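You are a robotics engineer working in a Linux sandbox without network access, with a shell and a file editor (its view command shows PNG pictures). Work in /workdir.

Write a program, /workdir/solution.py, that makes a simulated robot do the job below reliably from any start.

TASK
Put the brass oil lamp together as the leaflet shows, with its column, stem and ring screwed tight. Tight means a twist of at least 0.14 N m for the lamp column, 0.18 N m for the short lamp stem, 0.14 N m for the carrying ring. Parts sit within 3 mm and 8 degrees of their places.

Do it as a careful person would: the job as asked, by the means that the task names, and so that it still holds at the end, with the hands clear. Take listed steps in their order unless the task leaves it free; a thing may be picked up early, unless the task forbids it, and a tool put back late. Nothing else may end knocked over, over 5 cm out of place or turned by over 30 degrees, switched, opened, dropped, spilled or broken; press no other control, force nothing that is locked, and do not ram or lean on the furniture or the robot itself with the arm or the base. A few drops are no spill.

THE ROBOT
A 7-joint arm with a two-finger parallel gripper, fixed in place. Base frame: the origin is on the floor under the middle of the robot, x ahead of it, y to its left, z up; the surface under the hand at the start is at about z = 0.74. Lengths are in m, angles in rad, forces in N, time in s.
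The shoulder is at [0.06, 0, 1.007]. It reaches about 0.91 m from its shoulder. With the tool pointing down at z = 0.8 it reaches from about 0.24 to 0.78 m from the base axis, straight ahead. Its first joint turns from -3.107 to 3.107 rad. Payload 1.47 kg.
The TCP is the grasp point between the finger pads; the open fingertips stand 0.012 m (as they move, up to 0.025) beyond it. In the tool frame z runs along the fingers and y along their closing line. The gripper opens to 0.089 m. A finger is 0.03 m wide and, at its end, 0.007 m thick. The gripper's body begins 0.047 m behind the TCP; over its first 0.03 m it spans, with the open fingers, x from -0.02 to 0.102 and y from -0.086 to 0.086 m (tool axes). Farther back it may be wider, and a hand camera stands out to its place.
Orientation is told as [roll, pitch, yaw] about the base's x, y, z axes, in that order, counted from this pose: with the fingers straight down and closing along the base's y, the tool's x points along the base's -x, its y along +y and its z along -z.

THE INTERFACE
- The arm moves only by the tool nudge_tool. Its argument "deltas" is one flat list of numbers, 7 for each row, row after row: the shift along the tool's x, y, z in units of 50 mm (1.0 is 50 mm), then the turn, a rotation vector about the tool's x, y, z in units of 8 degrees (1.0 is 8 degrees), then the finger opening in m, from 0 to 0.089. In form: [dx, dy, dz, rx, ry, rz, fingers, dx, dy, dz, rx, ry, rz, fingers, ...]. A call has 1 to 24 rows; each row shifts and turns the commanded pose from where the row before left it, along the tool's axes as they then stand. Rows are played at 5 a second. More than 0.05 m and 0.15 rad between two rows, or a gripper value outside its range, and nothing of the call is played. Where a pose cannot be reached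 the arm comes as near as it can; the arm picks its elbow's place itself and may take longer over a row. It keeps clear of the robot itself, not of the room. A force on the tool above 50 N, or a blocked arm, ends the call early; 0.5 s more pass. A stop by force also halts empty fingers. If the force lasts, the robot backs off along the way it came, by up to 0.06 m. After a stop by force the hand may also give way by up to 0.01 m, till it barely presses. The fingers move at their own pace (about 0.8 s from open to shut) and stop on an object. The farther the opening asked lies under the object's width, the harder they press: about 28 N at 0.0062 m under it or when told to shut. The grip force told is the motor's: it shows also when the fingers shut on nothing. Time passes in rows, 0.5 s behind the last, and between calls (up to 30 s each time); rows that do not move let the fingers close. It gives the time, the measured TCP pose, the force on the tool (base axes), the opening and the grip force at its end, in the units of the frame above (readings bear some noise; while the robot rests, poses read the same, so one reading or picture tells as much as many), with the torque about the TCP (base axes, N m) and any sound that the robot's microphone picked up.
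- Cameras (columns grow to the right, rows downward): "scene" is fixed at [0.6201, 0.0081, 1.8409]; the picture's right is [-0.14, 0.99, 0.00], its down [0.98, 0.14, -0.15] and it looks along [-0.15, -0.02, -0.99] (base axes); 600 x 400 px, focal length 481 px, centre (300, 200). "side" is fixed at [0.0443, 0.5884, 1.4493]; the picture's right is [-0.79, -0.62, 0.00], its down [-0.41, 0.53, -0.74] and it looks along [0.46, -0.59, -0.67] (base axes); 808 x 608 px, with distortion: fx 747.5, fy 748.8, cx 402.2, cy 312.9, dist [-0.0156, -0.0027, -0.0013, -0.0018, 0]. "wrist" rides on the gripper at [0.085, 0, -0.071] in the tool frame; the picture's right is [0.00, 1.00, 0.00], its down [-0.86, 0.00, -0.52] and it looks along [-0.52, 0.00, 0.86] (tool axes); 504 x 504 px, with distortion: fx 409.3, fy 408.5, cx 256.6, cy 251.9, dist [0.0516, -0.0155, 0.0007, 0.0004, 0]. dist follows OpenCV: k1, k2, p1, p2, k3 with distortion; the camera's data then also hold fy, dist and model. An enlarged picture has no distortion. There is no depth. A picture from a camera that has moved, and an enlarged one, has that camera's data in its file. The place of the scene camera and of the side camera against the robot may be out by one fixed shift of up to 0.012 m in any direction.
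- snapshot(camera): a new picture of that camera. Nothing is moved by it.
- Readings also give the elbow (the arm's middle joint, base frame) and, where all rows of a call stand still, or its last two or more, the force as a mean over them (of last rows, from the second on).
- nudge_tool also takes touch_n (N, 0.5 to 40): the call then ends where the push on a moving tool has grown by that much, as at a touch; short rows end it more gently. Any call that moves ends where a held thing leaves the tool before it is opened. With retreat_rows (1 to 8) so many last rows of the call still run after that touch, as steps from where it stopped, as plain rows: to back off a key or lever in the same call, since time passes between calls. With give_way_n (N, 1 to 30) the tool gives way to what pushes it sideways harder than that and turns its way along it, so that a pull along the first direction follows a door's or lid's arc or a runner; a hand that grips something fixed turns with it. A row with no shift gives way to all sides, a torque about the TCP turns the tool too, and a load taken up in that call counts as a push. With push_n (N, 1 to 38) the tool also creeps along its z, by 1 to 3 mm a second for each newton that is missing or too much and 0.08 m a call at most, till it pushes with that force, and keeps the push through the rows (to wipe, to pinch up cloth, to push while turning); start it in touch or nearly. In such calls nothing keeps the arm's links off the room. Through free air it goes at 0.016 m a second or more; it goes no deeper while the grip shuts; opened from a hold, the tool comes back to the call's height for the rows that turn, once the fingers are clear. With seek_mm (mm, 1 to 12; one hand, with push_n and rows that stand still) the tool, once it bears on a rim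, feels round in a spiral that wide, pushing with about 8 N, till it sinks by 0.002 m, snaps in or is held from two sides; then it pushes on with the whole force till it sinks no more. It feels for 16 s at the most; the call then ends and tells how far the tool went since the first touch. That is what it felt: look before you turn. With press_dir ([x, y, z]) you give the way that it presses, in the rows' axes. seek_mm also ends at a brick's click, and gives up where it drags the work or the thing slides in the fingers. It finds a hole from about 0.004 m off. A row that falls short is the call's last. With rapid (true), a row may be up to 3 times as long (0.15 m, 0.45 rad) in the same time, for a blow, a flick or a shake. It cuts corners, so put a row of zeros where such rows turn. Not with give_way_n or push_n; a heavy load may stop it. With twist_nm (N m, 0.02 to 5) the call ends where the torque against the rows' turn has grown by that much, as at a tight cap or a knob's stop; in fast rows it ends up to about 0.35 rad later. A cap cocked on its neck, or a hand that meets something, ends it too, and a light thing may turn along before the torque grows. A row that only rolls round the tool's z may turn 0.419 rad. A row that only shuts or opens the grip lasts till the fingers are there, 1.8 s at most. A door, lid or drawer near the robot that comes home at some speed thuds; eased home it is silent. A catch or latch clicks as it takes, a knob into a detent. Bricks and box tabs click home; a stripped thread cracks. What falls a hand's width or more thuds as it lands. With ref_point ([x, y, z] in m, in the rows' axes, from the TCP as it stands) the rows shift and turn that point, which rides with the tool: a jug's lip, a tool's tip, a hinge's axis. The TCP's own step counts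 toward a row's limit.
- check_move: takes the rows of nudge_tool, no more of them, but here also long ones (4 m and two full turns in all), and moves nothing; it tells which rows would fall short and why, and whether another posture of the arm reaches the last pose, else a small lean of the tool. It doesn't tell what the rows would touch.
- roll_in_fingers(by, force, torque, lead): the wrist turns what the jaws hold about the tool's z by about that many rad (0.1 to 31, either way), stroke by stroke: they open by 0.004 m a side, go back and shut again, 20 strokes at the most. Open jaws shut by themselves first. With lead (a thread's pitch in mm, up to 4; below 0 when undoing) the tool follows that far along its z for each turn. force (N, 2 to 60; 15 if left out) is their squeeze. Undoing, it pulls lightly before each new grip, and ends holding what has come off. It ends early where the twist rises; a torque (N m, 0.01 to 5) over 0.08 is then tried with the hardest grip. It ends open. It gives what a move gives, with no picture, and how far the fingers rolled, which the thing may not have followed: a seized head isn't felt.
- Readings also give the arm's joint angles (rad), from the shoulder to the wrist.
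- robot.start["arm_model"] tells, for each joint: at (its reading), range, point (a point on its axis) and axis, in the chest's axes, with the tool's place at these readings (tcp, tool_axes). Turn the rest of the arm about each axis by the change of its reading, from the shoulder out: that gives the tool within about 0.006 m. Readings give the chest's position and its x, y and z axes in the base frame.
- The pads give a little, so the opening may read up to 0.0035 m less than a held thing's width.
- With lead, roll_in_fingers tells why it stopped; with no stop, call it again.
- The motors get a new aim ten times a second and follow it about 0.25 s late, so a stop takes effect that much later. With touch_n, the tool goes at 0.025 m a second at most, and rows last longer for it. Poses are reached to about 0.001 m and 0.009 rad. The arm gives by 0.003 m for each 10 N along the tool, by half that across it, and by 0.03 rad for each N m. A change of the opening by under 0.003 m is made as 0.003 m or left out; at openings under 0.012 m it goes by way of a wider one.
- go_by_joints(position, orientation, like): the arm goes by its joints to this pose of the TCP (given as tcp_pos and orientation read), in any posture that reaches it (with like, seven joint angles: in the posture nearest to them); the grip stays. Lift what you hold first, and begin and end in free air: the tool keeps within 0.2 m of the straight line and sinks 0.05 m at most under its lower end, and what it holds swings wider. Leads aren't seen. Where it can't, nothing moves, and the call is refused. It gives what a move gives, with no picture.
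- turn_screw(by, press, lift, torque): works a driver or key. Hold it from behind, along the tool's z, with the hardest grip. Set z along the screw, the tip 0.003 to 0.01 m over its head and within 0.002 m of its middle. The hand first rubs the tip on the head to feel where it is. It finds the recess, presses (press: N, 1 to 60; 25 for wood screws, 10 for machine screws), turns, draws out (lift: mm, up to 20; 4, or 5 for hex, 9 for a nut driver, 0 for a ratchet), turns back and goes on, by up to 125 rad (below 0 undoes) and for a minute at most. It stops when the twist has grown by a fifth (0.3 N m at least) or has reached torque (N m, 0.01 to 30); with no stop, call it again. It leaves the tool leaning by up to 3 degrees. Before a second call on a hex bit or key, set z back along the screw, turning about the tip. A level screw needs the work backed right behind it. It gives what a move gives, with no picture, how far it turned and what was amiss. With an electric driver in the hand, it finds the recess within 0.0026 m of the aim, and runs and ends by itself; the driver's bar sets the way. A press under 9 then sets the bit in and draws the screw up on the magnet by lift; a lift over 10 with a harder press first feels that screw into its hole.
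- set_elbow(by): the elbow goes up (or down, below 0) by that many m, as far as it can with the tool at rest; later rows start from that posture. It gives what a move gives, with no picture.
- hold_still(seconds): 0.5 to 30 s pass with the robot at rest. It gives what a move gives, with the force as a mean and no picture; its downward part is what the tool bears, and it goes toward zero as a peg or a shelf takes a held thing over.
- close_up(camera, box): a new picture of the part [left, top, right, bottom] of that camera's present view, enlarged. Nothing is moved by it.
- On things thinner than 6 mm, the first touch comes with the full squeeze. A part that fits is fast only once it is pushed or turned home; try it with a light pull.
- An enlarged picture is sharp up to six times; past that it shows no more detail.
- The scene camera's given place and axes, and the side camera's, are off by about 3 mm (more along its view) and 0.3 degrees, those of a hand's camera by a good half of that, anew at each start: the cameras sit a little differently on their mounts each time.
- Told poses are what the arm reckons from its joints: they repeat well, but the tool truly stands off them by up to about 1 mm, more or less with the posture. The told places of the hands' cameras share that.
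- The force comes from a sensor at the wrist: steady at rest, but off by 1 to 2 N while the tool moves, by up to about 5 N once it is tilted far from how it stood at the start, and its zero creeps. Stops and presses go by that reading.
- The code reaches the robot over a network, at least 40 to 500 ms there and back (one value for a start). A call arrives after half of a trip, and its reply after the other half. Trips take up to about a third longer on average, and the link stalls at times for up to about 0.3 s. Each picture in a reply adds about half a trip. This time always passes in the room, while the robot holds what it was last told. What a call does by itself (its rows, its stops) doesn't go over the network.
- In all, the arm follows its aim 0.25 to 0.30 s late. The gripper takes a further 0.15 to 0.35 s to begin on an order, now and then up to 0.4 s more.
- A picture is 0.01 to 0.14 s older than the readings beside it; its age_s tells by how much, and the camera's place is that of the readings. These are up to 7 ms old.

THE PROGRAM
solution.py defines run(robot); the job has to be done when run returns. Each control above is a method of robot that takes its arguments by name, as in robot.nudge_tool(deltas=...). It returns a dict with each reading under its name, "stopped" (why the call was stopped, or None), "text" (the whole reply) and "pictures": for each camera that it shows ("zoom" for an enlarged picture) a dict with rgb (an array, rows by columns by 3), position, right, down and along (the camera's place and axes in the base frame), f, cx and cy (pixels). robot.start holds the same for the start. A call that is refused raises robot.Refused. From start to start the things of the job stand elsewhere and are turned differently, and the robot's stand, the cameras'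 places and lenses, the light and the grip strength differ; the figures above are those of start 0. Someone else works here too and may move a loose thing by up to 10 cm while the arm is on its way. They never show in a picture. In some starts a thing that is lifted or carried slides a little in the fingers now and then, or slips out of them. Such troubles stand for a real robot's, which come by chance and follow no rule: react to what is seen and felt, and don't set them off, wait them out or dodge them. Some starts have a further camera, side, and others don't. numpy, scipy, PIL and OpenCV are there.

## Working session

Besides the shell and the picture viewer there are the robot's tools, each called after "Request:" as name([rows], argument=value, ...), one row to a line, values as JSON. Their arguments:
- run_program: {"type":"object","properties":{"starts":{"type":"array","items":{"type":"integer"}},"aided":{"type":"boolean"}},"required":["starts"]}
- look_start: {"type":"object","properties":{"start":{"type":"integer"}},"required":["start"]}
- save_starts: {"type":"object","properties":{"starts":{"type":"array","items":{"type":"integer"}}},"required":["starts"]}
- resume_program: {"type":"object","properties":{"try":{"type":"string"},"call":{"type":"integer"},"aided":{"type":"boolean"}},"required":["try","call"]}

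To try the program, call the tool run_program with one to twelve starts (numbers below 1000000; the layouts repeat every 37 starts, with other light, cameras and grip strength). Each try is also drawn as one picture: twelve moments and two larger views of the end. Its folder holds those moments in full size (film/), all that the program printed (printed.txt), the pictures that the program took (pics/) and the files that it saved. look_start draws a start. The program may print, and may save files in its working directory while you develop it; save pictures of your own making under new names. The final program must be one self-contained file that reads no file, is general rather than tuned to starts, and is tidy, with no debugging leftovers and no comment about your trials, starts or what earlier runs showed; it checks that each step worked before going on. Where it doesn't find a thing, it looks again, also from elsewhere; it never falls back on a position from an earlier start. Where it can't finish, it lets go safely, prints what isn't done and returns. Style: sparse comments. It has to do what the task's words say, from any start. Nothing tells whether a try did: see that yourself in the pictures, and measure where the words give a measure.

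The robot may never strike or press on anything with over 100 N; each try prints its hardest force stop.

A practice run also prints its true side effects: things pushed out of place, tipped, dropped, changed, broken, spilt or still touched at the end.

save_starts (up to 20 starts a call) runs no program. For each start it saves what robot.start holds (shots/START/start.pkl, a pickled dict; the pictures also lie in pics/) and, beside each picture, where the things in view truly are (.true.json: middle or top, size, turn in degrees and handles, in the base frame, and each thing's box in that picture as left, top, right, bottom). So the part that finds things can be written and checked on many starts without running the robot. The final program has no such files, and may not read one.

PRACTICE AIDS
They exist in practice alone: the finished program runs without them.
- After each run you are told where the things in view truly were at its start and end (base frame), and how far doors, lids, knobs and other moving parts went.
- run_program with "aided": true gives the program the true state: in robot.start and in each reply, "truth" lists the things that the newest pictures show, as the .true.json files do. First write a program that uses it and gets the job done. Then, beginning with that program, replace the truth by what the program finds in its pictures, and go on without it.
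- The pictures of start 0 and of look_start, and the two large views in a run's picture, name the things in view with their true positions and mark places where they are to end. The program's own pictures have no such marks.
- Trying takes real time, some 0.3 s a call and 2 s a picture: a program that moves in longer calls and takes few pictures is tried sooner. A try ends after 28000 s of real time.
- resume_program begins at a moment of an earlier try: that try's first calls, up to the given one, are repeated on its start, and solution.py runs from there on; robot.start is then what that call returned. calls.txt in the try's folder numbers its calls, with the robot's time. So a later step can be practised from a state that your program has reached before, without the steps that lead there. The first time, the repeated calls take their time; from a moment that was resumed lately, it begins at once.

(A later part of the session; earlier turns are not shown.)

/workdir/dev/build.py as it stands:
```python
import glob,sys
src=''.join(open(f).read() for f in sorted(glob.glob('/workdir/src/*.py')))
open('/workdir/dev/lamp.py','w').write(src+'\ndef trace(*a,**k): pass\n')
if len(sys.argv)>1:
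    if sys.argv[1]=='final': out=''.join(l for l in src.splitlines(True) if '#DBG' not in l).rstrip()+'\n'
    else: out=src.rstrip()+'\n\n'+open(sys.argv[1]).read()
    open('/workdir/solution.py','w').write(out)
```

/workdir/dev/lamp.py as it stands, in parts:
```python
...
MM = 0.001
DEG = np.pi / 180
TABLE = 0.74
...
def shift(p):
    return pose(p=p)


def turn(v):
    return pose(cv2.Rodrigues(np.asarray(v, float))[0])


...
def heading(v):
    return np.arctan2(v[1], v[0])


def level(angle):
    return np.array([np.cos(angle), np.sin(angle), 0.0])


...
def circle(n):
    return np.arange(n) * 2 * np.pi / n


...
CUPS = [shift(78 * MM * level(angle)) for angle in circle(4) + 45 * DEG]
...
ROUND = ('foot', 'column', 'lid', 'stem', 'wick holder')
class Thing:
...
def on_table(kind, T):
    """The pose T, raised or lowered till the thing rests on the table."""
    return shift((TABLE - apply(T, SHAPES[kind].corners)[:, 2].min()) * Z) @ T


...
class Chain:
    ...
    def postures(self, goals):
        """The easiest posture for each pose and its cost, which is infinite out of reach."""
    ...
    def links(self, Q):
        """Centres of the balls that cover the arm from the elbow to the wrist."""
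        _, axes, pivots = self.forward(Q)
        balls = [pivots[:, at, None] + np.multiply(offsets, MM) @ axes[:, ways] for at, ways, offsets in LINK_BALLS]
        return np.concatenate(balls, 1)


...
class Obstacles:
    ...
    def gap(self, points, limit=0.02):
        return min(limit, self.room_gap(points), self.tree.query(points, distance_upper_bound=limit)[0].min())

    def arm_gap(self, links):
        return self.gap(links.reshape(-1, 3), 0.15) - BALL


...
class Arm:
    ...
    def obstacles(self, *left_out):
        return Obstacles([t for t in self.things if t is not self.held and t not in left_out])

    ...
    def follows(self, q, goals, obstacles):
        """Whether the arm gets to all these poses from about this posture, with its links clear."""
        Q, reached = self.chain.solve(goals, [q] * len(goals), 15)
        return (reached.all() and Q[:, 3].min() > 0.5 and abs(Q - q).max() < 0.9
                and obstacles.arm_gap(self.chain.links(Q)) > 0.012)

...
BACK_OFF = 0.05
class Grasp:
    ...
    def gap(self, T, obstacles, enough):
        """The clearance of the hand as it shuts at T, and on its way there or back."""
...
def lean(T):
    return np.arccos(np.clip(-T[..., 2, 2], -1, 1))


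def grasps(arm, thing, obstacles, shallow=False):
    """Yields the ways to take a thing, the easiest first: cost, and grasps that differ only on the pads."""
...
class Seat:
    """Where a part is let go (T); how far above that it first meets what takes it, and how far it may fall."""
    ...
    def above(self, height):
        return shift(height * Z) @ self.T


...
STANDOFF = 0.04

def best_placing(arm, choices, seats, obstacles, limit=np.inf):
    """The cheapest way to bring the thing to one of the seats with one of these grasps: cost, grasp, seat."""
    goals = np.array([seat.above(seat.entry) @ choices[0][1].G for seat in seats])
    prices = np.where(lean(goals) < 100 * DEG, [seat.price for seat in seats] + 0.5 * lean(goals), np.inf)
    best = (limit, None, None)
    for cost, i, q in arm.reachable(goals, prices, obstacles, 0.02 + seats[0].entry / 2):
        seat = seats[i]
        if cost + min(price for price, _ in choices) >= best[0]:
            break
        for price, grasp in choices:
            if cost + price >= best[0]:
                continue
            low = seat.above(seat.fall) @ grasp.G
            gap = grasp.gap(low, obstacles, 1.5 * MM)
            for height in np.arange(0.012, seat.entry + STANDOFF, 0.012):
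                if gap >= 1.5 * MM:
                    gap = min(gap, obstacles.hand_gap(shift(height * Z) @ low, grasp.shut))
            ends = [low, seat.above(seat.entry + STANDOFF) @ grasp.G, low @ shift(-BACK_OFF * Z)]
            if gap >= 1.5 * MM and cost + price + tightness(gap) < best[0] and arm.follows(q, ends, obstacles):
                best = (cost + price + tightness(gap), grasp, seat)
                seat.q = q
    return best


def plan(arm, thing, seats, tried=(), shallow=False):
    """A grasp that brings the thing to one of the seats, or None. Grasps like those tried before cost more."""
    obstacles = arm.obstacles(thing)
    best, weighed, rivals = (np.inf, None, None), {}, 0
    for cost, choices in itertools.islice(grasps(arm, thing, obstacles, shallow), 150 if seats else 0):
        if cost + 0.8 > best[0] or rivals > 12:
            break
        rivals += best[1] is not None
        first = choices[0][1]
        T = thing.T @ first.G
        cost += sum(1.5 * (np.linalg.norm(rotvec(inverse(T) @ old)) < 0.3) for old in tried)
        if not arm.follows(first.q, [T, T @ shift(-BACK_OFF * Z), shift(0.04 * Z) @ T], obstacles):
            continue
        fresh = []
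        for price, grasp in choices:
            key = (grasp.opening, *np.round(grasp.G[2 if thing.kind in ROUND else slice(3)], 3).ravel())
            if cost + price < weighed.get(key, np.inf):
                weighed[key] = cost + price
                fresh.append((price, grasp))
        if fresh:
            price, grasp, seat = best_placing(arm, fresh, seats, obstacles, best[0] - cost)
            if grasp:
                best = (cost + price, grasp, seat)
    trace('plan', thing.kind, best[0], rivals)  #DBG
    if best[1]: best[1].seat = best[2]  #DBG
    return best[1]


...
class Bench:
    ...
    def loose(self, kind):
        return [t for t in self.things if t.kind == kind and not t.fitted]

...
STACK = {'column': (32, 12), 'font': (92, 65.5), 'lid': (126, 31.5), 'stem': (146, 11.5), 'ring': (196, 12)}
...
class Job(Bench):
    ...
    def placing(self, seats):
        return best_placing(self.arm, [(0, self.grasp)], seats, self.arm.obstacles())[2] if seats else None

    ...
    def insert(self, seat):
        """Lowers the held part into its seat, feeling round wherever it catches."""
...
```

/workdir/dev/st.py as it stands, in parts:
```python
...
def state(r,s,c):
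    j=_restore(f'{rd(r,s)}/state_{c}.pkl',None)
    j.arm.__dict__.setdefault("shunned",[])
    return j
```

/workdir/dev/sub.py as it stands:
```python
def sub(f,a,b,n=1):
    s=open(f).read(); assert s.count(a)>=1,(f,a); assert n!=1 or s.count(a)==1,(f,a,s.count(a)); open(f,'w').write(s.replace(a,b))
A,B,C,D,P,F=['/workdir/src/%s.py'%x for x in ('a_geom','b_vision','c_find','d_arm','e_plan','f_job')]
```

```bash
cd /workdir; cat src/d_arm.py; cat dev/st.py; ls runs/062_start20 | head -80
```

```text
# ---------------------------------------------------------------- kinematics and clearance

# Balls round the arm: the joint they are measured from, the two joint axes they lie along, and how far (mm).
BALL = 0.05
LINK_BALLS = [(3, [3, 2], [(-50, 0), (0, 0), (40, 0), (30, -50), (0, -100)]),
              (3, [3, 4], [(-50, 50), (-40, 100), (-20, 150)]),
              (4, [3, 4], [(-35, -290), (0, -250), (0, -210), (0, -170)]),
              (4, [5, 4], [(0, -130), (0, -85), (0, -45), (-35, -90), (-45, -50), (-45, -5), (-10, 0), (22, 0)]),
              (6, [5, 6], [(5, -55), (8, -90)])]


class Chain:
    """The arm's kinematics, for many postures at once."""

    def __init__(self, start):
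        model, chest = start['arm_model'], np.array(start['chest position'])
        self.rest, self.pivots, self.axes = np.array(model['at']), chest + model['point'], unit(model['axis'])
        self.low, self.high = (np.array(model['range']) + [0.12, -0.12]).T
        self.tool = pose(Rotation.from_matrix(np.transpose(model['tool_axes'])).as_matrix(), chest + model['tcp'])
        self.cross = np.array([np.cross(np.eye(3), axis) for axis in self.axes])
        self.shoulder = self.pivots[0]

    def forward(self, Q):
        Q = np.atleast_2d(Q) - self.rest
        R, t = np.eye(3), np.zeros((len(Q), 3))
        axes, pivots = np.empty((2, len(Q), 7, 3))
        for i, K in enumerate(self.cross):
            axes[:, i], pivots[:, i] = R @ self.axes[i], R @ self.pivots[i] + t
            R = R @ (np.eye(3) + np.sin(Q[:, i, None, None]) * K + (1 - np.cos(Q[:, i, None, None])) * (K @ K))
            t = pivots[:, i] - R @ self.pivots[i]
        T = np.tile(np.eye(4), (len(Q), 1, 1))
        T[:, :3, :3], T[:, :3, 3] = R @ self.tool[:3, :3], R @ self.tool[:3, 3] + t
        return T, axes, pivots

    def solve(self, goals, Q, steps=30):
        """Postures near Q for these poses, and which of them get there."""
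        goals, Q = np.asarray(goals), np.array(Q, float)
        error, live = np.ones(len(Q)), np.arange(len(Q))
        for _ in range(steps):
            T, axes, pivots = self.forward(Q[live])
            miss = np.c_[goals[live, :3, 3] - T[:, :3, 3],
                         0.3 * rotvec(goals[live, :3, :3] @ T[:, :3, :3].transpose(0, 2, 1))]
            error[live] = np.linalg.norm(miss, axis=1)
            free = np.where((Q[live] <= self.low) | (Q[live] >= self.high), 0.2, 1.0)
            J = np.concatenate([np.cross(axes, T[:, None, :3, 3] - pivots), 0.3 * axes], 2) * free[..., None]
            d = (J @ np.linalg.solve(J.transpose(0, 2, 1) @ J + 4e-4 * np.eye(6), miss[..., None]))[..., 0] * free
            Q[live] = np.clip(Q[live] + d / np.maximum(1, abs(d).max(1, keepdims=True) / 0.45), self.low, self.high)
            live = live[error[live] > 0.3 * MM]
            if not len(live):
                break
        return Q, error < 1.0 * MM

    def strain(self, Q):
        stretched, folded = np.maximum(1.0 - Q[:, 3], 0), np.maximum(Q[:, 3] - 2.55, 0)
        limits = np.maximum(0.3 - np.minimum(Q - self.low, self.high - Q), 0).sum(1)
        bent_back = 1 - ramp(Q[:, 5], 0, 0.45)
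        return 0.7 * abs(Q[:, 2]) + 0.25 * abs(Q[:, 4]) + 4 * stretched + 3 * folded + 4 * limits + bent_back

    def near_enough(self, goals):
        out = goals[:, :3, 3] - 0.247 * goals[:, :3, 2] - self.shoulder
        along = (out * goals[:, :3, 2]).sum(1)
        return np.hypot(along, np.sqrt(np.maximum((out * out).sum(1) - along ** 2, 0)) - 0.076) < 0.645

    def postures(self, goals):
        """The easiest posture for each pose and its cost, which is infinite out of reach."""
        goals = np.asarray(goals)
        best, cost = np.zeros((len(goals), 7)), np.full(len(goals), np.inf)
        near = np.flatnonzero(self.near_enough(goals))
        if len(near):
            seeds = np.array([(0, 0.3, 0, 1.8, q5, q6, 0) for q5, q6 in ((0, 1.2), (1.3, 1.2), (-1.3, 1.2), (0, -0.6))])
            wanted, Q = np.repeat(goals[near], len(seeds), 0), np.tile(seeds, (len(near), 1))
            Q[:, 0] = heading((wanted[:, :3, 3] - 0.2 * wanted[:, :3, 2] - self.shoulder).T)
            gap = self.forward(Q)[0][:, :3, :3].transpose(0, 2, 1) @ wanted[:, :3, :3]
            Q[:, 6] = np.arctan2(gap[:, 1, 0] - gap[:, 0, 1], gap[:, 0, 0] + gap[:, 1, 1])
            Q, reached = self.solve(wanted, Q)
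            costs = np.where(reached & (Q[:, 3] > 0.55), self.strain(Q), np.inf).reshape(len(near), -1)
            best[near] = Q.reshape(len(near), -1, 7)[np.arange(len(near)), costs.argmin(1)]
            cost[near] = costs.min(1)
        return best, cost

    def links(self, Q):
        """Centres of the balls that cover the arm from the elbow to the wrist."""
        _, axes, pivots = self.forward(Q)
        balls = [pivots[:, at, None] + np.multiply(offsets, MM) @ axes[:, ways] for at, ways, offsets in LINK_BALLS]
        return np.concatenate(balls, 1)


def post(x, y, radius, top):
    return np.array([(x + radius * np.cos(a), y + radius * np.sin(a), z)
                     for a in circle(16) for z in np.arange(TABLE, top, 0.025)])


STAND = np.r_[post(0.06, 0, 0.08, 1.09), post(-0.10, 0.17, 0.028, 1.5)]


class Obstacles:
    """The table, the robot's own stand, these things, and the wall behind the leaflet."""

    def __init__(self, things):
        self.points = np.vstack([STAND] + [thing.points for thing in things])
        self.columns, self.tree = self.points.T.copy(), cKDTree(self.points)
        self.walls = [(t.T[:3, 0], max(0.88, t.T[:3, 0] @ t.T[:3, 3] + 0.17)) for t in things if t.kind == 'leaflet']

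    def room_gap(self, points):
        return min([points[:, 2].min() - TABLE] + [far - (points @ back).max() for back, far in self.walls])

    def hand_gap(self, T, boxes, limit=0.01):
        corners = apply(T, box_corners(boxes).reshape(-1, 3))
        inside = (self.columns > corners.min(0)[:, None] - limit) & (self.columns < corners.max(0)[:, None] + limit)
        near = apply(inverse(T), self.points[inside[0] & inside[1] & inside[2]])
        corners[:32, 2] += 2.2 * MM  # the fingers may come that much nearer to the table
        return min(self.room_gap(corners), box_distance(boxes, near, limit))

    def gap(self, points, limit=0.02):
        return min(limit, self.room_gap(points), self.tree.query(points, distance_upper_bound=limit)[0].min())

    def arm_gap(self, links):
        return self.gap(links.reshape(-1, 3), 0.15) - BALL


# ---------------------------------------------------------------- moving

OPEN = 0.089
ROOMY = 0.03
HAND_CAMERA = np.array([0.085, 0, -0.071])
SWIVELS = np.outer([-1.4, -0.7, 0.7, 1.4], [-0.6, 0, 1, 0, -0.5, 0, 0])


def tool_pose(reply):
    return pose(Rotation.from_euler('xyz', reply['orientation']).as_matrix(), reply['tcp_pos']) @ DOWN


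def camera_pose(shot):
    return frame(shot['along'], np.asarray(shot['right']), shot['position'])


class Arm:
    def __init__(self, robot, things):
        self.robot, self.things, self.cameras = robot, things, robot.start['pictures']
        self.reply, self.T = robot.start, tool_pose(robot.start)
        self.chain = Chain(robot.start)
        self.opening = min(self.width, OPEN)
        self.held, self.hold, self.held_width = None, None, 0.0
        told = camera_pose(self.cameras['wrist'])
        self.mount = pose((inverse(self.T) @ told)[:3, :3], HAND_CAMERA)
        self.offsets = [told[:3, 3] - apply(self.T, HAND_CAMERA)]
        self.lens = np.eye(4)
        self.shunned = []

    @property
    def q(self):
        return np.array(self.reply['joint angles'])

    @property
    def width(self):
        return self.reply['grip_width']

    def note(self, reply):
        self.reply, self.T = reply, tool_pose(reply)
        if reply['stopped']: trace('stopped:', reply['stopped'][:90], reply['ft_force'], reply['wrist_torque'])  #DBG
        if 'sound' in reply['text'] or 'heard' in reply['text']: trace('SOUND', reply['text'][-400:])  #DBG
        if self.held:
            self.held.T = self.T @ self.hold
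            if self.width < self.held_width - 6 * MM or 'left the' in (reply['stopped'] or ''):
                trace('DROP', reply['text'])  #DBG
                kind = self.held.kind
                self.things.remove(self.held)
                self.held = None
                raise Setback(f'the {kind} slipped out of the fingers')
        return reply['stopped']

    def obstacles(self, *left_out):
        return Obstacles([t for t in self.things if t is not self.held and t not in left_out])

    def play(self, rows, **options):
        """Plays rows (shift in m, turn in rad); gives why they were stopped, if they were."""
        rows = [[*np.divide(row[:3], 0.05), *np.divide(row[3:], 8 * DEG), self.opening] for row in rows]
        for part in np.array_split(np.array(rows), (len(rows) + 23) // 24):
            stopped = self.note(self.robot.nudge_tool(deltas=part.ravel().tolist(), **options))
            if stopped:
                return stopped
        return None

    def move(self, goal, step=0.02, rest=1, **options):
        start = self.T
        way, spin = goal[:3, 3] - start[:3, 3], rotvec(inverse(start) @ goal)
        n = int(max(np.linalg.norm(way) / step, np.linalg.norm(spin) / 0.1)) + 1
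        rows = [np.r_[way @ (start @ turn(spin * i / n))[:3, :3], spin] / n for i in range(n)]
        return self.play(rows + [np.zeros(6)] * rest, **options)

    def slide(self, way, **options):
        return self.move(shift(way) @ self.T, **options)

    def fingers(self, opening):
        self.opening = float(np.clip(opening, 0, OPEN))
        self.play([np.zeros(6)] * 2)

    def spread(self, opening):
        """Sets the empty fingers to this opening, unless they would come near something here."""
        if opening < self.width or self.obstacles().hand_gap(self.T, hand_boxes(opening)) > 8 * MM:
            self.fingers(opening)

    def gaps(self, Q, obstacles):
        """Yields the tool's place and the least clearance in each posture."""
        boxes = hand_boxes(self.width)
        load = apply(self.hold, self.held.shape.points[::3]) if self.held else None
        for T, links in zip(self.chain.forward(Q)[0], self.chain.links(Q)):
            gap = min(obstacles.hand_gap(T, boxes, ROOMY), obstacles.arm_gap(links))
            yield T[:3, 3], gap if load is None else min(gap, obstacles.gap(apply(T, load), ROOMY))

    def stages(self, a, b):
        coarse = self.chain.forward(np.linspace(a, b, 12))[0] @ np.array([[0, 0, 0.06, 1], [0.11, 0, -0.08, 1]]).T
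        return np.linspace(a, b, int(np.linalg.norm(np.diff(coarse, axis=0), axis=1).sum(0).max() / 0.015) + 2)

    def route(self, goal):
        """Postures that lead to the goal: straight, over the top, or by a random search from both ends."""
        obstacles, start, lift = self.obstacles(), self.q, -np.eye(7)[1]
        ends = list(self.gaps([start, goal], obstacles))

        def needed(place, room):
            return min(room, *(least - 2 * MM + 5 * room * np.linalg.norm(place - end) for end, least in ends))

        def free(*stops, room=ROOMY):
            return all(gap >= needed(place, room)
                       for a, b in zip(stops, stops[1:]) for place, gap in self.gaps(self.stages(a, b), obstacles))

        routes = [[]]
        for height in (0.12, 0.25, 0.45, 0.7):
            routes += [[(start + goal) / 2 + height * lift], [start + height * lift, goal + height * lift]]
        for vias in routes:
            if free(start, *vias, goal):
                return [*vias, goal]
        trees, rng = ([[start]], [[goal]]), np.random.default_rng(len(self.shunned))
        for i in range(1500):
            grown, other, room = trees[i % 2], trees[1 - i % 2], ROOMY * (1 - i / 2500)
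            path = grown[int(len(grown) * rng.random() ** 2)]
            step = rng.normal(0, 1, 7) * [1, 1, 0.3, 1.5, 1, 1.5, 1.5] + lift
            q = np.clip(path[-1] + step * rng.choice([0.07, 0.15, 0.3]), self.chain.low, self.chain.high)
            if len(path) < 4 and q[3] > 0.6 and free(path[-1], q, room=room):
                grown.append(path + [q])
                for branch in sorted(other, key=lambda branch: abs(branch[-1] - q).sum() + 0.5 * len(branch))[:2]:
                    if free(q, branch[-1], room=room):
                        stops = grown[-1] + branch[::-1]
                        return stops[::-1 if i % 2 else 1][1:]
        raise Setback('there is no free way for the arm')

    def swing(self, q, T=None, splits=2):
        """Goes by the joints, in stretches so short that the tool keeps near a straight line."""
        path = self.chain.forward(np.linspace(self.q, q, 15))[0][:, :3, 3]
        bow = np.linalg.norm(path - np.linspace(path[0], path[-1], 15), axis=1).max()
        if bow < 0.15 and path[:, 2].min() > min(path[0, 2], path[-1, 2]) - 0.035:
            goal = self.chain.forward(q)[0][0] if T is None else T
            angles = Rotation.from_matrix((goal @ DOWN)[:3, :3]).as_euler('xyz')
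            try:
                reply = self.robot.go_by_joints(position=goal[:3, 3].tolist(), orientation=angles.tolist(),
                                                like=q.tolist())
                if self.note(reply):
                    raise Setback(f'the arm was stopped on its way: {reply["stopped"]}')
                if abs(self.q - q).max() > 0.3: trace('NOTE posture', self.q, q)  #DBG
                return
            except self.robot.Refused as refusal:
                trace('NOTE refused', self.q, q, splits)  #DBG
                if not splits:
                    raise Setback(f'the arm refused a move: {refusal}')
                splits -= 1
        self.swing((self.q + q) / 2, None, splits)
        self.swing(q, T, splits)

    def travel(self, q, T=None):
        self.shunned.append(q)
        for via in self.route(q)[:-1]:
            self.swing(via)
        self.swing(q, T)
        self.shunned.pop()

    def reachable(self, goals, costs, obstacles, margin=0.02, batch=120):
        """Yields cost, index and posture of the poses that the arm reaches with its links clear, the cheapest first."""
        goals, costs = np.asarray(goals), np.asarray(costs, float)
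        order = [i for i in np.argsort(costs, kind='stable') if np.isfinite(costs[i])]
        order = np.array(order, int)[self.chain.near_enough(goals[order])]
        waiting = []

        def queue(chosen, Q, strain, swivelled):
            total = costs[chosen] + strain + 0.08 * abs(Q - self.q).sum(1)
            total += sum(1.5 * (abs(Q - q)[:, :6].max(1) < 0.4) for q in self.shunned)
            waiting.extend((*entry, swivelled) for entry in zip(total, chosen, Q) if np.isfinite(entry[0]))
            waiting.sort(key=lambda entry: entry[0])

        for first in range(0, len(order), batch):
            chosen = order[first:first + batch]
            queue(chosen, *self.chain.postures(goals[chosen]), False)
            bound = costs[order[first + batch]] + 0.6 if first + batch < len(order) else np.inf
            while waiting and waiting[0][0] <= bound:
                cost, i, q, swivelled = waiting.pop(0)
                gap = obstacles.arm_gap(self.chain.links(q))
                if gap >= margin:
                    yield cost, i, q
                elif gap > -0.03 and not swivelled:
                    Q, reached = self.chain.solve([goals[i]] * len(SWIVELS), q + SWIVELS)
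                    queue([i] * len(Q), Q, np.where(reached, self.chain.strain(Q) + 0.8, np.inf), True)

    def follows(self, q, goals, obstacles):
        """Whether the arm gets to all these poses from about this posture, with its links clear."""
        Q, reached = self.chain.solve(goals, [q] * len(goals), 15)
        return (reached.all() and Q[:, 3].min() > 0.5 and abs(Q - q).max() < 0.9
                and obstacles.arm_gap(self.chain.links(Q)) > 0.012)

    def go_near(self, q, T):
        """Travels to a pose, in a posture like this one."""
        Q, reached = self.chain.solve([T], [q])
        if not reached[0]:
            raise Setback('a pose is out of reach')
        self.travel(Q[0], T)

    def go_to_one(self, goals, costs, margin=0.025, test=None):
        """Travels to the best of these poses that is free."""
        obstacles, tries = self.obstacles(), 0
        for _, i, q in self.reachable(goals, costs, obstacles, margin):
            if next(self.gaps([q], obstacles))[1] >= margin and (test is None or test(goals[i], q)):
                try:
                    self.travel(q, goals[i])
                    return i
                except Setback:
                    tries += 1
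                    if tries > 4:
                        raise
        raise Setback('no free pose in reach')

    def shoot(self, camera, box):
        shot = self.robot.close_up(camera=camera, box=[int(v) for v in box])['pictures']['zoom']
        return Picture(shot['rgb'], camera_pose(shot), shot['f'], shot['cx'], shot['cy'])

    def picture(self, point=None, radius=None):
        """A picture from the hand, enlarged to this radius round the point."""
        camera = self.cameras['wrist']
        size = min(camera['rgb'].shape[:2])
        corner, side = np.zeros(2), size
        if point is not None:
            v = apply(inverse(self.T @ self.mount), point)
            side = int(np.clip(2 * camera['f'] * radius / max(v[2], 0.05), size / 5, size))
            middle = [camera['cx'], camera['cy']] + camera['f'] * v[:2] / max(v[2], 0.05)
            corner = np.clip(middle - side / 2, 0, size - side).astype(int)
        pic = self.shoot('wrist', [*corner, *(corner + side)])
        self.offsets.append(pic.eye - apply(self.T, HAND_CAMERA))
        told = shift(-np.median(self.offsets, axis=0)) @ pic.C
        pic.C, self.T = told @ self.lens, told @ inverse(self.mount)
        pic.tool = self.T  #DBG
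        if self.held:
            self.held.T, pic.cluttered = self.T @ self.hold, True
        boxes = hand_boxes(self.width + 1.5 * MM * bool(self.held))
        pic.blank(box_corners(boxes[:8]), self.T, int(0.008 * pic.f) + 1)
        return pic

    def scene_pictures(self):
        """The scene camera's view in four enlarged parts, with the arm left blank."""
        h, w = self.cameras['scene']['rgb'].shape[:2]
        pics = [self.shoot('scene', np.r_[corner, corner + 1] * [w, h, w, h] / 2) for corner in BOX_CORNERS[:4, 1:]]
        for pic in pics:
            blank_arm(pic, self.chain, self.q, self.T)
        return pics

    def look(self, point, distance, sights=(-Z,), test=None):
        """Brings the hand's camera to look at a point, as nearly along one of these directions as it can."""
        goals, costs = [], []
        directions = [-Z] + [slanted(a, b) for a in np.array([15, 30, 45, 60]) * DEG for b in circle(12)]
        for direction, roll, nearer in itertools.product(directions, circle(12), (1.0, 0.8)):
            eye = frame(direction, level(roll), point - direction * distance * nearer)
            goals.append(eye @ inverse(self.mount))
            costs.append(2.5 * np.arccos(np.clip(np.max(sights @ direction), -1, 1)) + 3 * (1 - nearer))
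        try:
            self.go_to_one(goals, costs, test=test)
        except Setback:
            self.go_to_one(goals, costs, margin=0.015)


def blank_arm(pic, chain, q, T):
    pivots = chain.forward(q)[2][0]
    joints = [pivots[0] - 0.27 * Z, pivots[0], pivots[2], pivots[3], pivots[4], apply(T, -0.25 * Z)]
    ball = unit([v for v in itertools.product((-1, 0, 1), repeat=3) if any(v)])
    pic.blank([np.r_[a + r * ball, b + r * ball] for a, b, r in zip(joints, joints[1:], (0.08, 0.1, 0.1, 0.11, 0.08))])
    pic.blank(box_corners(hand_boxes(OPEN) + [-0.012, 0.012]), T)


"""load a saved job state offline"""
import sys,glob,pickle
sys.path.insert(0,'/workdir/dev')
src=open('/workdir/dev/lamp.py').read()
exec(src)
import types
dbg=open('/workdir/dev/dbg.py').read()
_J={}
exec(dbg[dbg.index('def _restore'):dbg.index('_run = run')])
np.set_printoptions(precision=3, suppress=True, linewidth=200)
def rd(r,s): return sorted(glob.glob(f'/workdir/runs/{int(r):03d}_start{s}')+glob.glob(f'/workdir/runs/{int(r):03d}_start{s}_*'))[0]
def state(r,s,c):
    j=_restore(f'{rd(r,s)}/state_{c}.pkl',None)
    j.arm.__dict__.setdefault("shunned",[])
    return j
calls.txt
dbg
film
film.png
pics
printed.txt
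solution.py
state_0.pkl
state_108.pkl
state_121.pkl
state_126.pkl
state_137.pkl
state_151.pkl
state_154.pkl
state_165.pkl
state_172.pkl
state_184.pkl
state_222.pkl
state_225.pkl
state_236.pkl
state_250.pkl
state_303.pkl
state_307.pkl
state_318.pkl
state_331.pkl
state_334.pkl
state_345.pkl
state_35.pkl
state_358.pkl
state_361.pkl
state_373.pkl
state_387.pkl
state_390.pkl
state_402.pkl
state_409.pkl
state_420.pkl
state_426.pkl
state_437.pkl
state_443.pkl
state_454.pkl
state_46.pkl
state_460.pkl
state_471.pkl
state_477.pkl
state_488.pkl
state_494.pkl
state_505.pkl
state_511.pkl
state_522.pkl
state_528.pkl
state_539.pkl
state_545.pkl
state_556.pkl
state_571.pkl
state_574.pkl
state_585.pkl
state_601.pkl
state_604.pkl
state_61.pkl
state_615.pkl
state_620.pkl
state_635.pkl
state_638.pkl
state_93.pkl
state_97.pkl
trace.txt
```

```bash
cd /workdir/dev; cat > tmp/i1.py <<'E'
import sys; sys.path.insert(0,'/workdir/dev')
from st import *
import time
def trace(*a,**k): print(*a)
import st; st.trace=trace
for c in (390,402,426):
    j=state(62,20,c)
    print('state',c,'held',j.arm.held and j.arm.held.kind, 'tried',len(j.tried))
    for t in j.things: print('  ',t.kind,t.fitted,t.centre)
    seats=j.seats('wick holder')
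    print({tuple(np.round(s.T[:3,3],3)) for s in seats})
j=state(62,20,426)
thing=j.loose('wick holder')[0]
seats=j.seats('wick holder')
obst=j.arm.obstacles(thing)
n=0
for cost,choices in itertools.islice(grasps(j.arm,thing,obst),400):
    T=thing.T@choices[0][1].G
    r=best_placing(j.arm,choices,seats,obst)
    if n%10==0 or r[1] is not None: print(n,round(cost,2),round(lean(T)/DEG),round(r[0],2))
    n+=1
E
python3 tmp/i1.py 2>&1 | head -150
```

```text
state 390 held None tried 0
   leaflet False [0.614 0.617 0.873]
   peg board False [0.679 0.184 0.749]
   wick block False [0.29  0.614 0.749]
   shade block False [0.59  0.154 0.75 ]
   shade False [0.614 0.116 0.793]
   shade False [0.565 0.192 0.793]
   foot True [0.54  0.396 0.762]
   font True [0.54  0.396 0.85 ]
   lid True [0.54  0.396 0.876]
   column True [0.54  0.396 0.835]
   stem True [0.54  0.396 0.917]
   ring True [0.54  0.396 0.969]
   wick holder False [0.403 0.646 0.758]
   wick holder True [0.467 0.365 0.873]
   wick holder True [0.571 0.323 0.873]
   wick holder True [0.509 0.468 0.873]
{(np.float64(0.612), np.float64(0.427), np.float64(0.856))}
state 402 held wick holder tried 1
   leaflet False [0.615 0.615 0.873]
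   peg board False [0.679 0.184 0.749]
   wick block False [0.291 0.615 0.749]
   shade block False [0.59  0.154 0.75 ]
   shade False [0.614 0.116 0.793]
   shade False [0.565 0.192 0.793]
   foot True [0.54  0.396 0.762]
   font True [0.54  0.396 0.85 ]
   lid True [0.54  0.396 0.876]
   column True [0.54  0.396 0.835]
   stem True [0.54  0.396 0.917]
   ring True [0.54  0.396 0.969]
   wick holder False [0.403 0.646 0.796]
   wick holder True [0.467 0.365 0.873]
   wick holder True [0.571 0.323 0.873]
   wick holder True [0.509 0.468 0.873]
{(np.float64(0.612), np.float64(0.427), np.float64(0.856))}
state 426 held None tried 2
   leaflet False [0.615 0.615 0.873]
   peg board False [0.679 0.184 0.749]
   wick block False [0.29  0.615 0.749]
   shade block False [0.59  0.154 0.75 ]
   shade False [0.614 0.116 0.793]
   shade False [0.565 0.192 0.793]
   foot True [0.54  0.396 0.762]
   font True [0.54  0.396 0.85 ]
   lid True [0.54  0.396 0.876]
   column True [0.54  0.396 0.835]
   stem True [0.54  0.396 0.917]
   ring True [0.54  0.396 0.969]
   wick holder False [0.306 0.464 0.759]
   wick holder True [0.467 0.365 0.873]
   wick holder True [0.571 0.323 0.873]
   wick holder True [0.509 0.468 0.873]
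{(np.float64(0.612), np.float64(0.427), np.float64(0.856))}
0 0.04 0 2.1
1 0.06 0 2.11
2 0.06 0 2.1
3 0.08 0 4.15
4 0.1 0 2.1
5 0.12 0 2.1
6 0.14 0 2.11
7 0.16 0 4.15
8 0.18 0 2.1
9 0.2 0 2.1
10 0.22 0 2.11
13 0.24 0 4.15
15 0.26 0 2.1
17 0.29 0 2.1
19 0.31 0 2.11
20 0.31 10 2.07
21 0.33 0 4.15
27 0.35 0 2.1
28 0.35 10 2.07
29 0.35 10 2.07
30 0.35 10 inf
34 0.37 0 2.1
36 0.39 0 2.11
39 0.41 0 4.15
40 0.42 10 inf
44 0.45 10 2.07
50 0.52 20 inf
52 0.52 0 2.1
60 0.56 20 inf
67 0.59 10 2.07
70 0.6 10 inf
78 0.63 0 4.15
80 0.65 20 inf
90 0.82 10 inf
100 0.64 30 inf
110 0.77 30 inf
120 0.87 30 inf
130 0.96 40 inf
140 1.04 30 inf
147 1.09 10 2.07
150 1.13 20 inf
160 1.21 20 inf
168 1.35 0 2.1
170 1.36 50 inf
180 1.44 30 inf
190 1.57 30 inf
194 1.62 0 2.11
200 1.7 30 inf
204 1.82 40 3.44
210 1.95 60 inf
220 2.1 60 inf
230 2.56 60 inf
```

```bash
cd /workdir/dev; cat > tmp/i1.py <<'E'
import sys; sys.path.insert(0,'/workdir/dev')
from st import *
import time
import st
st.trace=lambda *a,**k: print(*a)
j=state(62,20,426)
thing=j.loose('wick holder')[0]
seats=j.seats('wick holder')
print(plan(j.arm,thing,seats,j.tried))
j=state(62,20,437)
arm=j.arm; obst=arm.obstacles(); grasp=j.grasp
seats=j.seats('wick holder')
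print(j.placing(seats))
s0=seats[0]
for a in np.arange(0,360,5):
    seat=Seat(s0.T@turn(a*DEG*Z),s0.entry,s0.fall)
    goal=seat.above(seat.entry)@grasp.G
    Q,c=arm.chain.postures([goal])
    low=seat.above(seat.fall)@grasp.G
    ends = [low, seat.above(seat.entry + STANDOFF) @ grasp.G, low @ shift(-BACK_OFF * Z)]
    print(a, np.round(heading(goal[:3,0])/DEG), c, round(grasp.gap(low,obst,-1)*1000,1), round(obst.arm_gap(arm.chain.links(Q[0]))*1000), arm.follows(Q[0],ends,obst), Q[0])
E
python3 tmp/i1.py 2>&1 | head -150
```

```text
plan wick holder inf 0
None
None
0 -157.0 [1.826] -15.9 61 True [ 0.547  0.98   0.27   0.777 -0.225  1.409 -2.806]
5 -152.0 [2.177] -15.9 61 True [ 0.547  0.98   0.27   0.776 -0.225  1.41  -2.894]
10 -147.0 [2.516] -8.1 62 True [ 0.484  1.002  0.433  0.769 -0.364  1.429 -2.934]
15 -142.0 [2.857] -3.3 61 False [ 0.93   1.063 -0.726  0.752  0.622  1.483  2.934]
20 -137.0 [2.476] -1.0 60 True [ 0.818  0.996 -0.394  0.771  0.331  1.424  2.934]
25 -132.0 [2.139] -0.9 60 True [ 0.77   0.981 -0.27   0.775  0.226  1.41   2.883]
30 -127.0 [1.791] -0.8 60 True [ 0.77   0.981 -0.27   0.775  0.226  1.41   2.796]
35 -122.0 [1.443] -0.9 60 True [ 0.77   0.981 -0.27   0.775  0.225  1.41   2.708]
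40 -117.0 [1.147] -1.9 60 True [ 0.77   0.981 -0.27   0.775  0.225  1.41   2.621]
45 -112.0 [0.885] -5.8 60 True [ 0.659  0.967 -0.001  0.779 -0.001  1.399  2.613]
50 -107.0 [0.885] -7.6 60 True [ 0.659  0.967 -0.001  0.779 -0.001  1.398  2.526]
55 -102.0 [0.885] -5.4 60 True [ 0.659  0.967 -0.001  0.779 -0.001  1.398  2.438]
60 -97.0 [0.885] -3.0 60 True [ 0.659  0.967 -0.001  0.779 -0.002  1.398  2.351]
65 -92.0 [0.885] -1.1 60 True [ 0.659  0.967 -0.001  0.779 -0.002  1.398  2.264]
70 -87.0 [0.884] -1.0 60 True [ 0.659  0.967 -0.001  0.779 -0.002  1.397  2.177]
75 -82.0 [0.883] -1.5 60 True [ 0.659  0.967 -0.001  0.779 -0.002  1.397  2.09 ]
80 -77.0 [0.882] -6.6 60 True [ 0.659  0.967 -0.001  0.78  -0.002  1.397  2.002]
85 -72.0 [0.881] -7.8 60 True [ 0.659  0.967 -0.001  0.78  -0.002  1.396  1.915]
90 -67.0 [0.88] -6.4 60 True [ 0.659  0.967 -0.001  0.78  -0.003  1.396  1.828]
95 -62.0 [0.878] -2.1 60 True [ 0.659  0.966 -0.001  0.781 -0.003  1.395  1.741]
100 -57.0 [0.877] -1.0 60 True [ 0.659  0.966 -0.001  0.781 -0.003  1.395  1.654]
105 -52.0 [0.875] -1.1 60 True [ 0.659  0.966 -0.001  0.782 -0.003  1.394  1.566]
110 -47.0 [0.873] -3.1 60 True [ 0.659  0.966 -0.001  0.782 -0.003  1.394  1.479]
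115 -42.0 [0.871] -5.5 60 True [ 0.659  0.965 -0.001  0.783 -0.003  1.393  1.392]
120 -37.0 [0.869] -7.0 60 True [ 0.659  0.965 -0.001  0.783 -0.003  1.393  1.305]
125 -32.0 [0.867] -5.2 60 True [ 0.659  0.965 -0.001  0.784 -0.003  1.392  1.217]
130 -27.0 [0.864] -1.5 60 True [ 0.66   0.965 -0.001  0.784 -0.003  1.391  1.13 ]
135 -22.0 [0.862] -1.1 60 True [ 0.659  0.964 -0.001  0.785 -0.002  1.391  1.043]
140 -17.0 [0.86] -1.0 60 True [ 0.659  0.964 -0.001  0.785 -0.002  1.39   0.956]
145 -12.0 [0.857] -0.9 60 True [ 0.659  0.964 -0.001  0.786 -0.002  1.39   0.868]
150 -7.0 [0.855] -0.8 60 True [ 0.659  0.963 -0.001  0.787 -0.002  1.389  0.781]
155 -2.0 [0.853] -3.3 60 True [ 0.659  0.963 -0.001  0.787 -0.002  1.389  0.694]
160 3.0 [0.85] -5.0 60 True [ 0.659  0.963 -0.001  0.788 -0.002  1.388  0.606]
165 8.0 [0.848] -4.2 60 True [ 0.659  0.963 -0.001  0.788 -0.002  1.388  0.519]
170 13.0 [0.846] -3.5 60 True [ 0.659  0.962 -0.001  0.789 -0.001  1.387  0.432]
175 18.0 [0.844] -3.2 60 True [ 0.659  0.962 -0.001  0.789 -0.001  1.387  0.345]
180 23.0 [0.842] -3.6 60 True [ 0.659  0.962 -0.     0.79  -0.001  1.387  0.257]
185 28.0 [0.84] -4.3 60 True [ 0.659  0.962 -0.     0.79  -0.001  1.387  0.17 ]
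190 33.0 [0.839] -4.9 60 True [ 0.659  0.961 -0.     0.79  -0.     1.386  0.083]
195 38.0 [0.837] -2.6 60 True [ 0.659  0.961 -0.     0.791 -0.     1.386 -0.005]
200 43.0 [0.836] -1.0 60 True [ 0.659  0.961 -0.     0.791  0.     1.386 -0.092]
205 48.0 [0.835] -0.9 60 True [ 0.659  0.961 -0.     0.791  0.     1.386 -0.179]
210 53.0 [0.834] -0.8 60 True [ 0.659  0.961 -0.     0.792  0.001  1.386 -0.267]
215 58.0 [0.833] -0.9 60 True [ 0.659  0.961  0.     0.792  0.001  1.386 -0.354]
220 63.0 [0.833] -1.6 60 True [ 0.659  0.961  0.     0.792  0.001  1.386 -0.441]
225 68.0 [0.833] -5.4 60 True [ 0.659  0.961  0.     0.792  0.001  1.386 -0.529]
230 73.0 [0.833] -7.5 60 True [ 0.659  0.96   0.     0.792  0.001  1.386 -0.616]
235 78.0 [0.833] -5.6 60 True [ 0.659  0.96   0.     0.792  0.002  1.386 -0.703]
240 83.0 [0.833] -3.2 60 True [ 0.658  0.96   0.     0.792  0.002  1.386 -0.791]
245 88.0 [0.834] -1.3 60 True [ 0.658  0.961  0.     0.792  0.002  1.387 -0.878]
250 93.0 [0.835] -1.0 60 True [ 0.658  0.961  0.     0.792  0.002  1.387 -0.965]
255 98.0 [0.835] -1.2 60 True [ 0.658  0.961  0.001  0.791  0.002  1.387 -1.053]
260 103.0 [0.837] -6.2 60 True [ 0.658  0.961  0.001  0.791  0.002  1.388 -1.14 ]
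265 108.0 [0.838] -7.9 60 True [ 0.658  0.961  0.001  0.791  0.003  1.388 -1.227]
270 113.0 [0.839] -6.8 60 True [ 0.658  0.961  0.001  0.79   0.003  1.389 -1.315]
275 118.0 [0.841] -2.4 60 True [ 0.658  0.961  0.001  0.79   0.003  1.389 -1.402]
280 123.0 [0.842] -1.0 60 True [ 0.658  0.961  0.001  0.79   0.003  1.39  -1.489]
285 128.0 [0.844] -1.3 60 True [ 0.658  0.962  0.001  0.789  0.003  1.39  -1.577]
290 133.0 [0.846] -3.3 60 True [ 0.658  0.962  0.001  0.789  0.003  1.391 -1.664]
295 138.0 [0.848] -5.7 60 True [ 0.658  0.962  0.001  0.788  0.003  1.391 -1.751]
300 143.0 [0.85] -7.2 60 True [ 0.658  0.962  0.001  0.788  0.003  1.392 -1.839]
305 148.0 [0.852] -5.5 60 True [ 0.658  0.963  0.001  0.787  0.003  1.392 -1.926]
310 153.0 [0.855] -1.8 60 True [ 0.658  0.963  0.001  0.787  0.003  1.393 -2.013]
315 158.0 [0.857] -1.1 60 True [ 0.658  0.963  0.001  0.786  0.003  1.394 -2.1  ]
320 163.0 [0.859] -1.0 60 True [ 0.658  0.964  0.001  0.785  0.003  1.394 -2.188]
325 168.0 [0.861] -0.9 60 True [ 0.658  0.964  0.     0.785  0.002  1.395 -2.275]
330 173.0 [0.864] -0.8 60 True [ 0.658  0.964  0.     0.784  0.002  1.395 -2.362]
335 178.0 [0.866] -0.9 60 True [ 0.658  0.964  0.     0.784  0.002  1.396 -2.449]
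340 -177.0 [0.868] -1.0 60 True [ 0.658  0.965  0.     0.783  0.002  1.396 -2.537]
345 -172.0 [0.87] -5.5 60 True [ 0.658  0.965  0.     0.783  0.002  1.397 -2.624]
350 -167.0 [1.134] -10.3 61 True [ 0.546  0.979  0.27   0.778 -0.224  1.409 -2.632]
355 -162.0 [1.475] -12.0 61 True [ 0.547  0.979  0.27   0.777 -0.225  1.409 -2.719]
```

```bash
cd /workdir/dev; python3 - <<'E'
from sub import *
sub(P,"key = (grasp.opening, *np.round(grasp.G[2 if thing.kind in ROUND else slice(3)], 3).ravel())",
"key = (grasp.opening, grasp.pad, *np.round(grasp.G[2 if thing.kind in ROUND else slice(3)], 3).ravel())")
E
cd ..; python3 dev/build.py dev/dbg.py; cd dev; cat > tmp/i1.py <<'E'
import sys; sys.path.insert(0,'/workdir/dev')
from st import *
import time
import st
st.trace=lambda *a,**k: print(*a)
for c in (390,409,426,443,460):
    j=state(62,20,c)
    thing=j.loose('wick holder')[0]
    seats=j.seats('wick holder')
    t=time.time()
    g=plan(j.arm,thing,seats,j.tried)
    print(c,time.time()-t, g and (g.pad,g.opening,lean(thing.T@g.G)/DEG))
    if g:
        obst=j.arm.obstacles(thing)
        s0=g.seat
        for a in np.arange(-40,41,5):
            seat=Seat(s0.T@turn(a*DEG*Z),s0.entry,s0.fall)
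            low=seat.above(seat.fall)@g.G
            print(a,round(g.gap(low,obst,-1)*1000,1),end=' | ')
        print()
E
python3 tmp/i1.py 2>&1 | head -150
```

```text
plan wick holder 2.2909329289859723 13
390 0.46781015396118164 ((0.004, 0.008), 0.03, np.float64(10.001126611881816))
-40 -8.0 | -35 -5.5 | -30 -8.0 | -25 -7.9 | -20 -7.9 | -15 -4.7 | -10 -1.1 | -5 -0.1 | 0 1.6 | 5 1.5 | 10 1.1 | 15 0.2 | 20 1.3 | 25 1.4 | 30 1.4 | 35 1.4 | 40 1.3 | 
plan wick holder 2.147717871062722 13
409 0.2989351749420166 ((-0.004, 0.008), 0.03, np.float64(0.0))
-40 -1.3 | -35 -2.5 | -30 -4.8 | -25 -7.5 | -20 -8.3 | -15 -5.3 | -10 -2.2 | -5 0.8 | 0 2.2 | 5 2.2 | 10 2.2 | 15 -0.4 | 20 -5.2 | 25 -9.3 | 30 -11.8 | 35 -15.9 | 40 -15.9 | 
plan wick holder 3.642619320825911 13
426 0.4079434871673584 ((-0.004, 0.008), 0.03, np.float64(0.0))
-40 -2.5 | -35 -4.8 | -30 -7.5 | -25 -8.3 | -20 -5.3 | -15 -2.2 | -10 0.8 | -5 2.2 | 0 2.2 | 5 2.2 | 10 -0.4 | 15 -5.2 | 20 -9.3 | 25 -11.8 | 30 -15.9 | 35 -15.9 | 40 -8.1 | 
plan wick holder 2.201325245137784 13
443 0.34464311599731445 ((-0.004, 0.008), 0.03, np.float64(8.537736462515939e-07))
-40 -2.5 | -35 -4.8 | -30 -7.5 | -25 -8.3 | -20 -5.3 | -15 -2.2 | -10 0.8 | -5 2.2 | 0 2.2 | 5 2.2 | 10 -0.4 | 15 -5.2 | 20 -9.3 | 25 -11.8 | 30 -15.9 | 35 -15.9 | 40 -8.1 | 
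plan wick holder 3.7073501648943443 13
460 0.34204602241516113 ((-0.004, 0.008), 0.03, np.float64(1.2074182697257333e-06))
-40 -2.5 | -35 -4.8 | -30 -7.5 | -25 -8.3 | -20 -5.3 | -15 -2.2 | -10 0.8 | -5 2.2 | 0 2.2 | 5 2.2 | 10 -0.4 | 15 -5.2 | 20 -9.3 | 25 -11.8 | 30 -15.9 | 35 -15.9 | 40 -8.1 | 
```

```bash
cd /workdir/dev; python3 - <<'E'
from sub import *
sub(P,'''def best_placing(arm, choices, seats, obstacles, limit=np.inf):''','''def best_placing(arm, choices, seats, obstacles, limit=np.inf, least=1.5 * MM):''')
sub(P,'''            gap = grasp.gap(low, obstacles, 1.5 * MM)
            for height in np.arange(0.012, seat.entry + STANDOFF, 0.012):
                if gap >= 1.5 * MM:''','''            gap = grasp.gap(low, obstacles, least)
            for height in np.arange(0.012, seat.entry + STANDOFF, 0.012):
                if gap >= least:''')
sub(P,"if gap >= 1.5 * MM and cost + price","if gap >= least and cost + price")
sub(F,'''        return best_placing(self.arm, [(0, self.grasp)], seats, self.arm.obstacles())[2] if seats else None''',
'''        return best_placing(self.arm, [(0, self.grasp)], seats, self.arm.obstacles(), least=MM)[2] if seats else None''')
E
cd ..; python3 dev/build.py dev/dbg.py; cd dev; cat > tmp/i2.py <<'E'
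import sys; sys.path.insert(0,'/workdir/dev')
from st import *
import time
import st
res=[]
st.trace=lambda *a,**k: res.append(a)
j=state(62,20,426)
print(j.placing)
base=j.things[:]
foot=j.lamp('foot')[0]
wick=j.loose('wick holder')[0]
part=int(sys.argv[1])
for r in ((0.645,0.58),(0.48,0.36))[part]:
  for fa in (0,12):
    for ra in range(0,180,30):
        c=j.arm.chain.shoulder*[1,1,0]+r*level(0.2)+TABLE*Z
        lamp=[Thing('foot',shift(c))]
        for k,(h,_) in STACK.items():
            a={'font':0.2+np.pi/2+fa*DEG,'ring':0.2+ra*DEG}.get(k,0)
            lamp.append(Thing(k,shift(c+h*MM*Z)@turn(a*Z)))
        font=[t for t in lamp if t.kind=='font'][0]
        out=[]
        for i,cup in enumerate(CUPS):
            others=[Thing('wick holder',font.T@cc@shift(24*MM*Z)) for k,cc in enumerate(CUPS) if k!=i]
            w=Thing('wick holder',shift(j.arm.chain.shoulder*[1,1,0]+0.5*level(-0.6)+TABLE*Z))
            w.T=on_table('wick holder',w.T)
            j.things[:]=lamp+others+[w]
            seats=[Seat(font.T @ cup @ shift(24 * MM * Z) @ turn(a * Z), 12 * MM, 2 * MM) for a in circle(18)]
            g=plan(j.arm,w,seats)
            if g is None: out.append('NONE'); continue
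            gap=g.gap(g.seat.above(2*MM)@g.G,j.arm.obstacles(w),-1)
            out.append(f'{res[-1][2]:.1f}/{gap*1000:.1f}/{lean(w.T@g.G)/DEG:.0f}')
        print(r,fa,ra,out,flush=True)
E
python3 tmp/i2.py 0 > tmp/o0 2>&1 & python3 tmp/i2.py 1 > tmp/o1 2>&1; wait; cat tmp/o0 tmp/o1
```

```text
<bound method Job.placing of <st.Job object at 0x7fa9cb7f38c0>>
0.645 0 0 ['1.3/2.2/0', '1.4/2.2/0', 'NONE', 'NONE']
0.645 0 30 ['1.3/2.2/0', '1.4/2.2/0', 'NONE', 'NONE']
0.645 0 60 ['1.3/2.2/0', '1.5/1.7/0', 'NONE', 'NONE']
0.645 0 90 ['1.3/2.2/0', '1.4/2.2/0', 'NONE', 'NONE']
0.645 0 120 ['1.4/2.2/0', '1.3/2.2/0', 'NONE', 'NONE']
0.645 0 150 ['1.4/2.2/0', '1.3/2.2/0', 'NONE', 'NONE']
0.645 12 0 ['1.3/2.2/0', '1.4/2.2/0', 'NONE', '1.9/2.2/0']
0.645 12 30 ['1.3/2.2/0', '1.4/2.2/0', 'NONE', '1.9/2.2/0']
0.645 12 60 ['1.3/2.2/0', '1.4/2.2/0', 'NONE', '2.0/2.2/0']
0.645 12 90 ['1.3/2.2/0', '1.5/2.2/0', 'NONE', '2.0/2.2/0']
0.645 12 120 ['1.3/2.2/0', '1.4/2.2/0', 'NONE', '1.9/2.2/0']
0.645 12 150 ['1.3/2.2/0', '1.4/2.2/0', 'NONE', '1.9/2.2/0']
0.58 0 0 ['1.3/2.2/0', '1.3/2.2/0', '1.4/2.2/0', '1.4/2.2/0']
0.58 0 30 ['1.3/2.2/0', '1.4/2.2/0', '1.4/2.2/0', '1.4/2.2/0']
0.58 0 60 ['1.3/2.2/0', '1.4/1.7/0', '1.4/2.2/0', '1.4/2.2/0']
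0.58 0 90 ['1.3/2.2/0', '1.3/2.2/0', '1.4/2.2/0', '1.4/2.2/0']
0.58 0 120 ['1.3/2.2/0', '1.3/2.2/0', '1.5/1.7/0', '1.4/2.2/0']
0.58 0 150 ['1.3/2.2/0', '1.3/2.2/0', '1.4/2.2/0', '1.4/2.2/0']
0.58 12 0 ['1.3/2.2/0', '1.3/2.2/0', '1.4/2.2/0', '1.4/2.2/0']
0.58 12 30 ['1.3/2.2/0', '1.4/2.2/0', '1.4/2.2/0', '1.4/2.2/0']
0.58 12 60 ['1.3/2.2/0', '1.4/2.2/0', '1.4/2.2/0', '1.4/2.2/0']
0.58 12 90 ['1.3/2.2/0', '1.5/2.2/0', '1.4/2.0/0', '1.4/2.2/0']
0.58 12 120 ['1.3/2.2/0', '1.3/2.2/0', '1.5/2.2/0', '1.4/2.2/0']
0.58 12 150 ['1.3/2.2/0', '1.3/2.2/0', '1.4/2.2/0', '1.4/2.2/0']
<bound method Job.placing of <st.Job object at 0x7fba9f8ef8c0>>
0.48 0 0 ['1.3/2.2/0', '1.4/2.2/0', '1.3/2.2/0', '1.3/2.2/0']
0.48 0 30 ['1.3/2.2/0', '1.4/2.2/0', '1.3/2.2/0', '1.4/2.2/0']
0.48 0 60 ['1.3/2.2/0', '1.5/1.7/0', '1.3/2.2/0', '1.4/2.2/0']
0.48 0 90 ['1.3/2.2/0', '1.4/2.2/0', '1.4/2.2/0', '1.3/2.2/0']
0.48 0 120 ['1.4/2.2/0', '1.3/2.2/0', '1.4/1.7/0', '1.3/2.2/0']
0.48 0 150 ['1.4/2.2/0', '1.3/2.2/0', '1.3/2.2/0', '1.3/2.2/0']
0.48 12 0 ['1.3/2.2/0', '1.4/2.2/0', '1.3/2.2/0', '1.3/2.2/0']
0.48 12 30 ['1.3/2.2/0', '1.4/2.2/0', '1.3/2.2/0', '1.3/2.2/0']
0.48 12 60 ['1.3/2.2/0', '1.4/2.2/0', '1.3/2.2/0', '1.4/2.2/0']
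0.48 12 90 ['1.3/2.2/0', '1.5/2.2/0', '1.4/2.0/0', '1.4/2.2/0']
0.48 12 120 ['1.4/2.2/0', '1.4/2.2/0', '1.5/2.2/0', '1.3/2.2/0']
0.48 12 150 ['1.4/2.2/0', '1.4/2.2/0', '1.3/2.2/0', '1.3/2.2/0']
0.36 0 0 ['1.8/2.2/0', '1.9/2.2/0', '1.4/2.2/0', '1.4/2.2/0']
0.36 0 30 ['1.8/2.2/0', '1.9/2.2/0', '1.4/2.2/0', '1.4/2.2/0']
0.36 0 60 ['1.8/2.2/0', '2.0/1.7/0', '1.4/2.2/0', '1.4/2.2/0']
0.36 0 90 ['1.8/2.2/0', '1.9/2.2/0', '1.4/2.2/0', '1.4/2.2/0']
0.36 0 120 ['1.9/2.2/0', '1.8/2.2/0', '1.5/1.7/0', '1.4/2.2/0']
0.36 0 150 ['1.8/2.2/0', '1.8/2.2/0', '1.4/2.2/0', '1.4/2.2/0']
0.36 12 0 ['1.9/2.2/0', '1.7/2.2/0', '1.4/2.2/0', '1.3/2.2/0']
0.36 12 30 ['1.9/2.2/0', '1.7/2.2/0', '1.4/2.2/0', '1.4/2.2/0']
0.36 12 60 ['1.9/2.2/0', '1.7/2.2/0', '1.4/2.2/0', '1.4/2.2/0']
0.36 12 90 ['1.9/2.2/0', '1.8/2.2/0', '1.4/2.0/0', '1.4/2.2/0']
0.36 12 120 ['1.9/2.2/0', '1.7/2.2/0', '1.5/2.2/0', '1.4/2.2/0']
0.36 12 150 ['2.0/2.2/0', '1.7/2.2/0', '1.4/2.2/0', '1.3/2.2/0']
```

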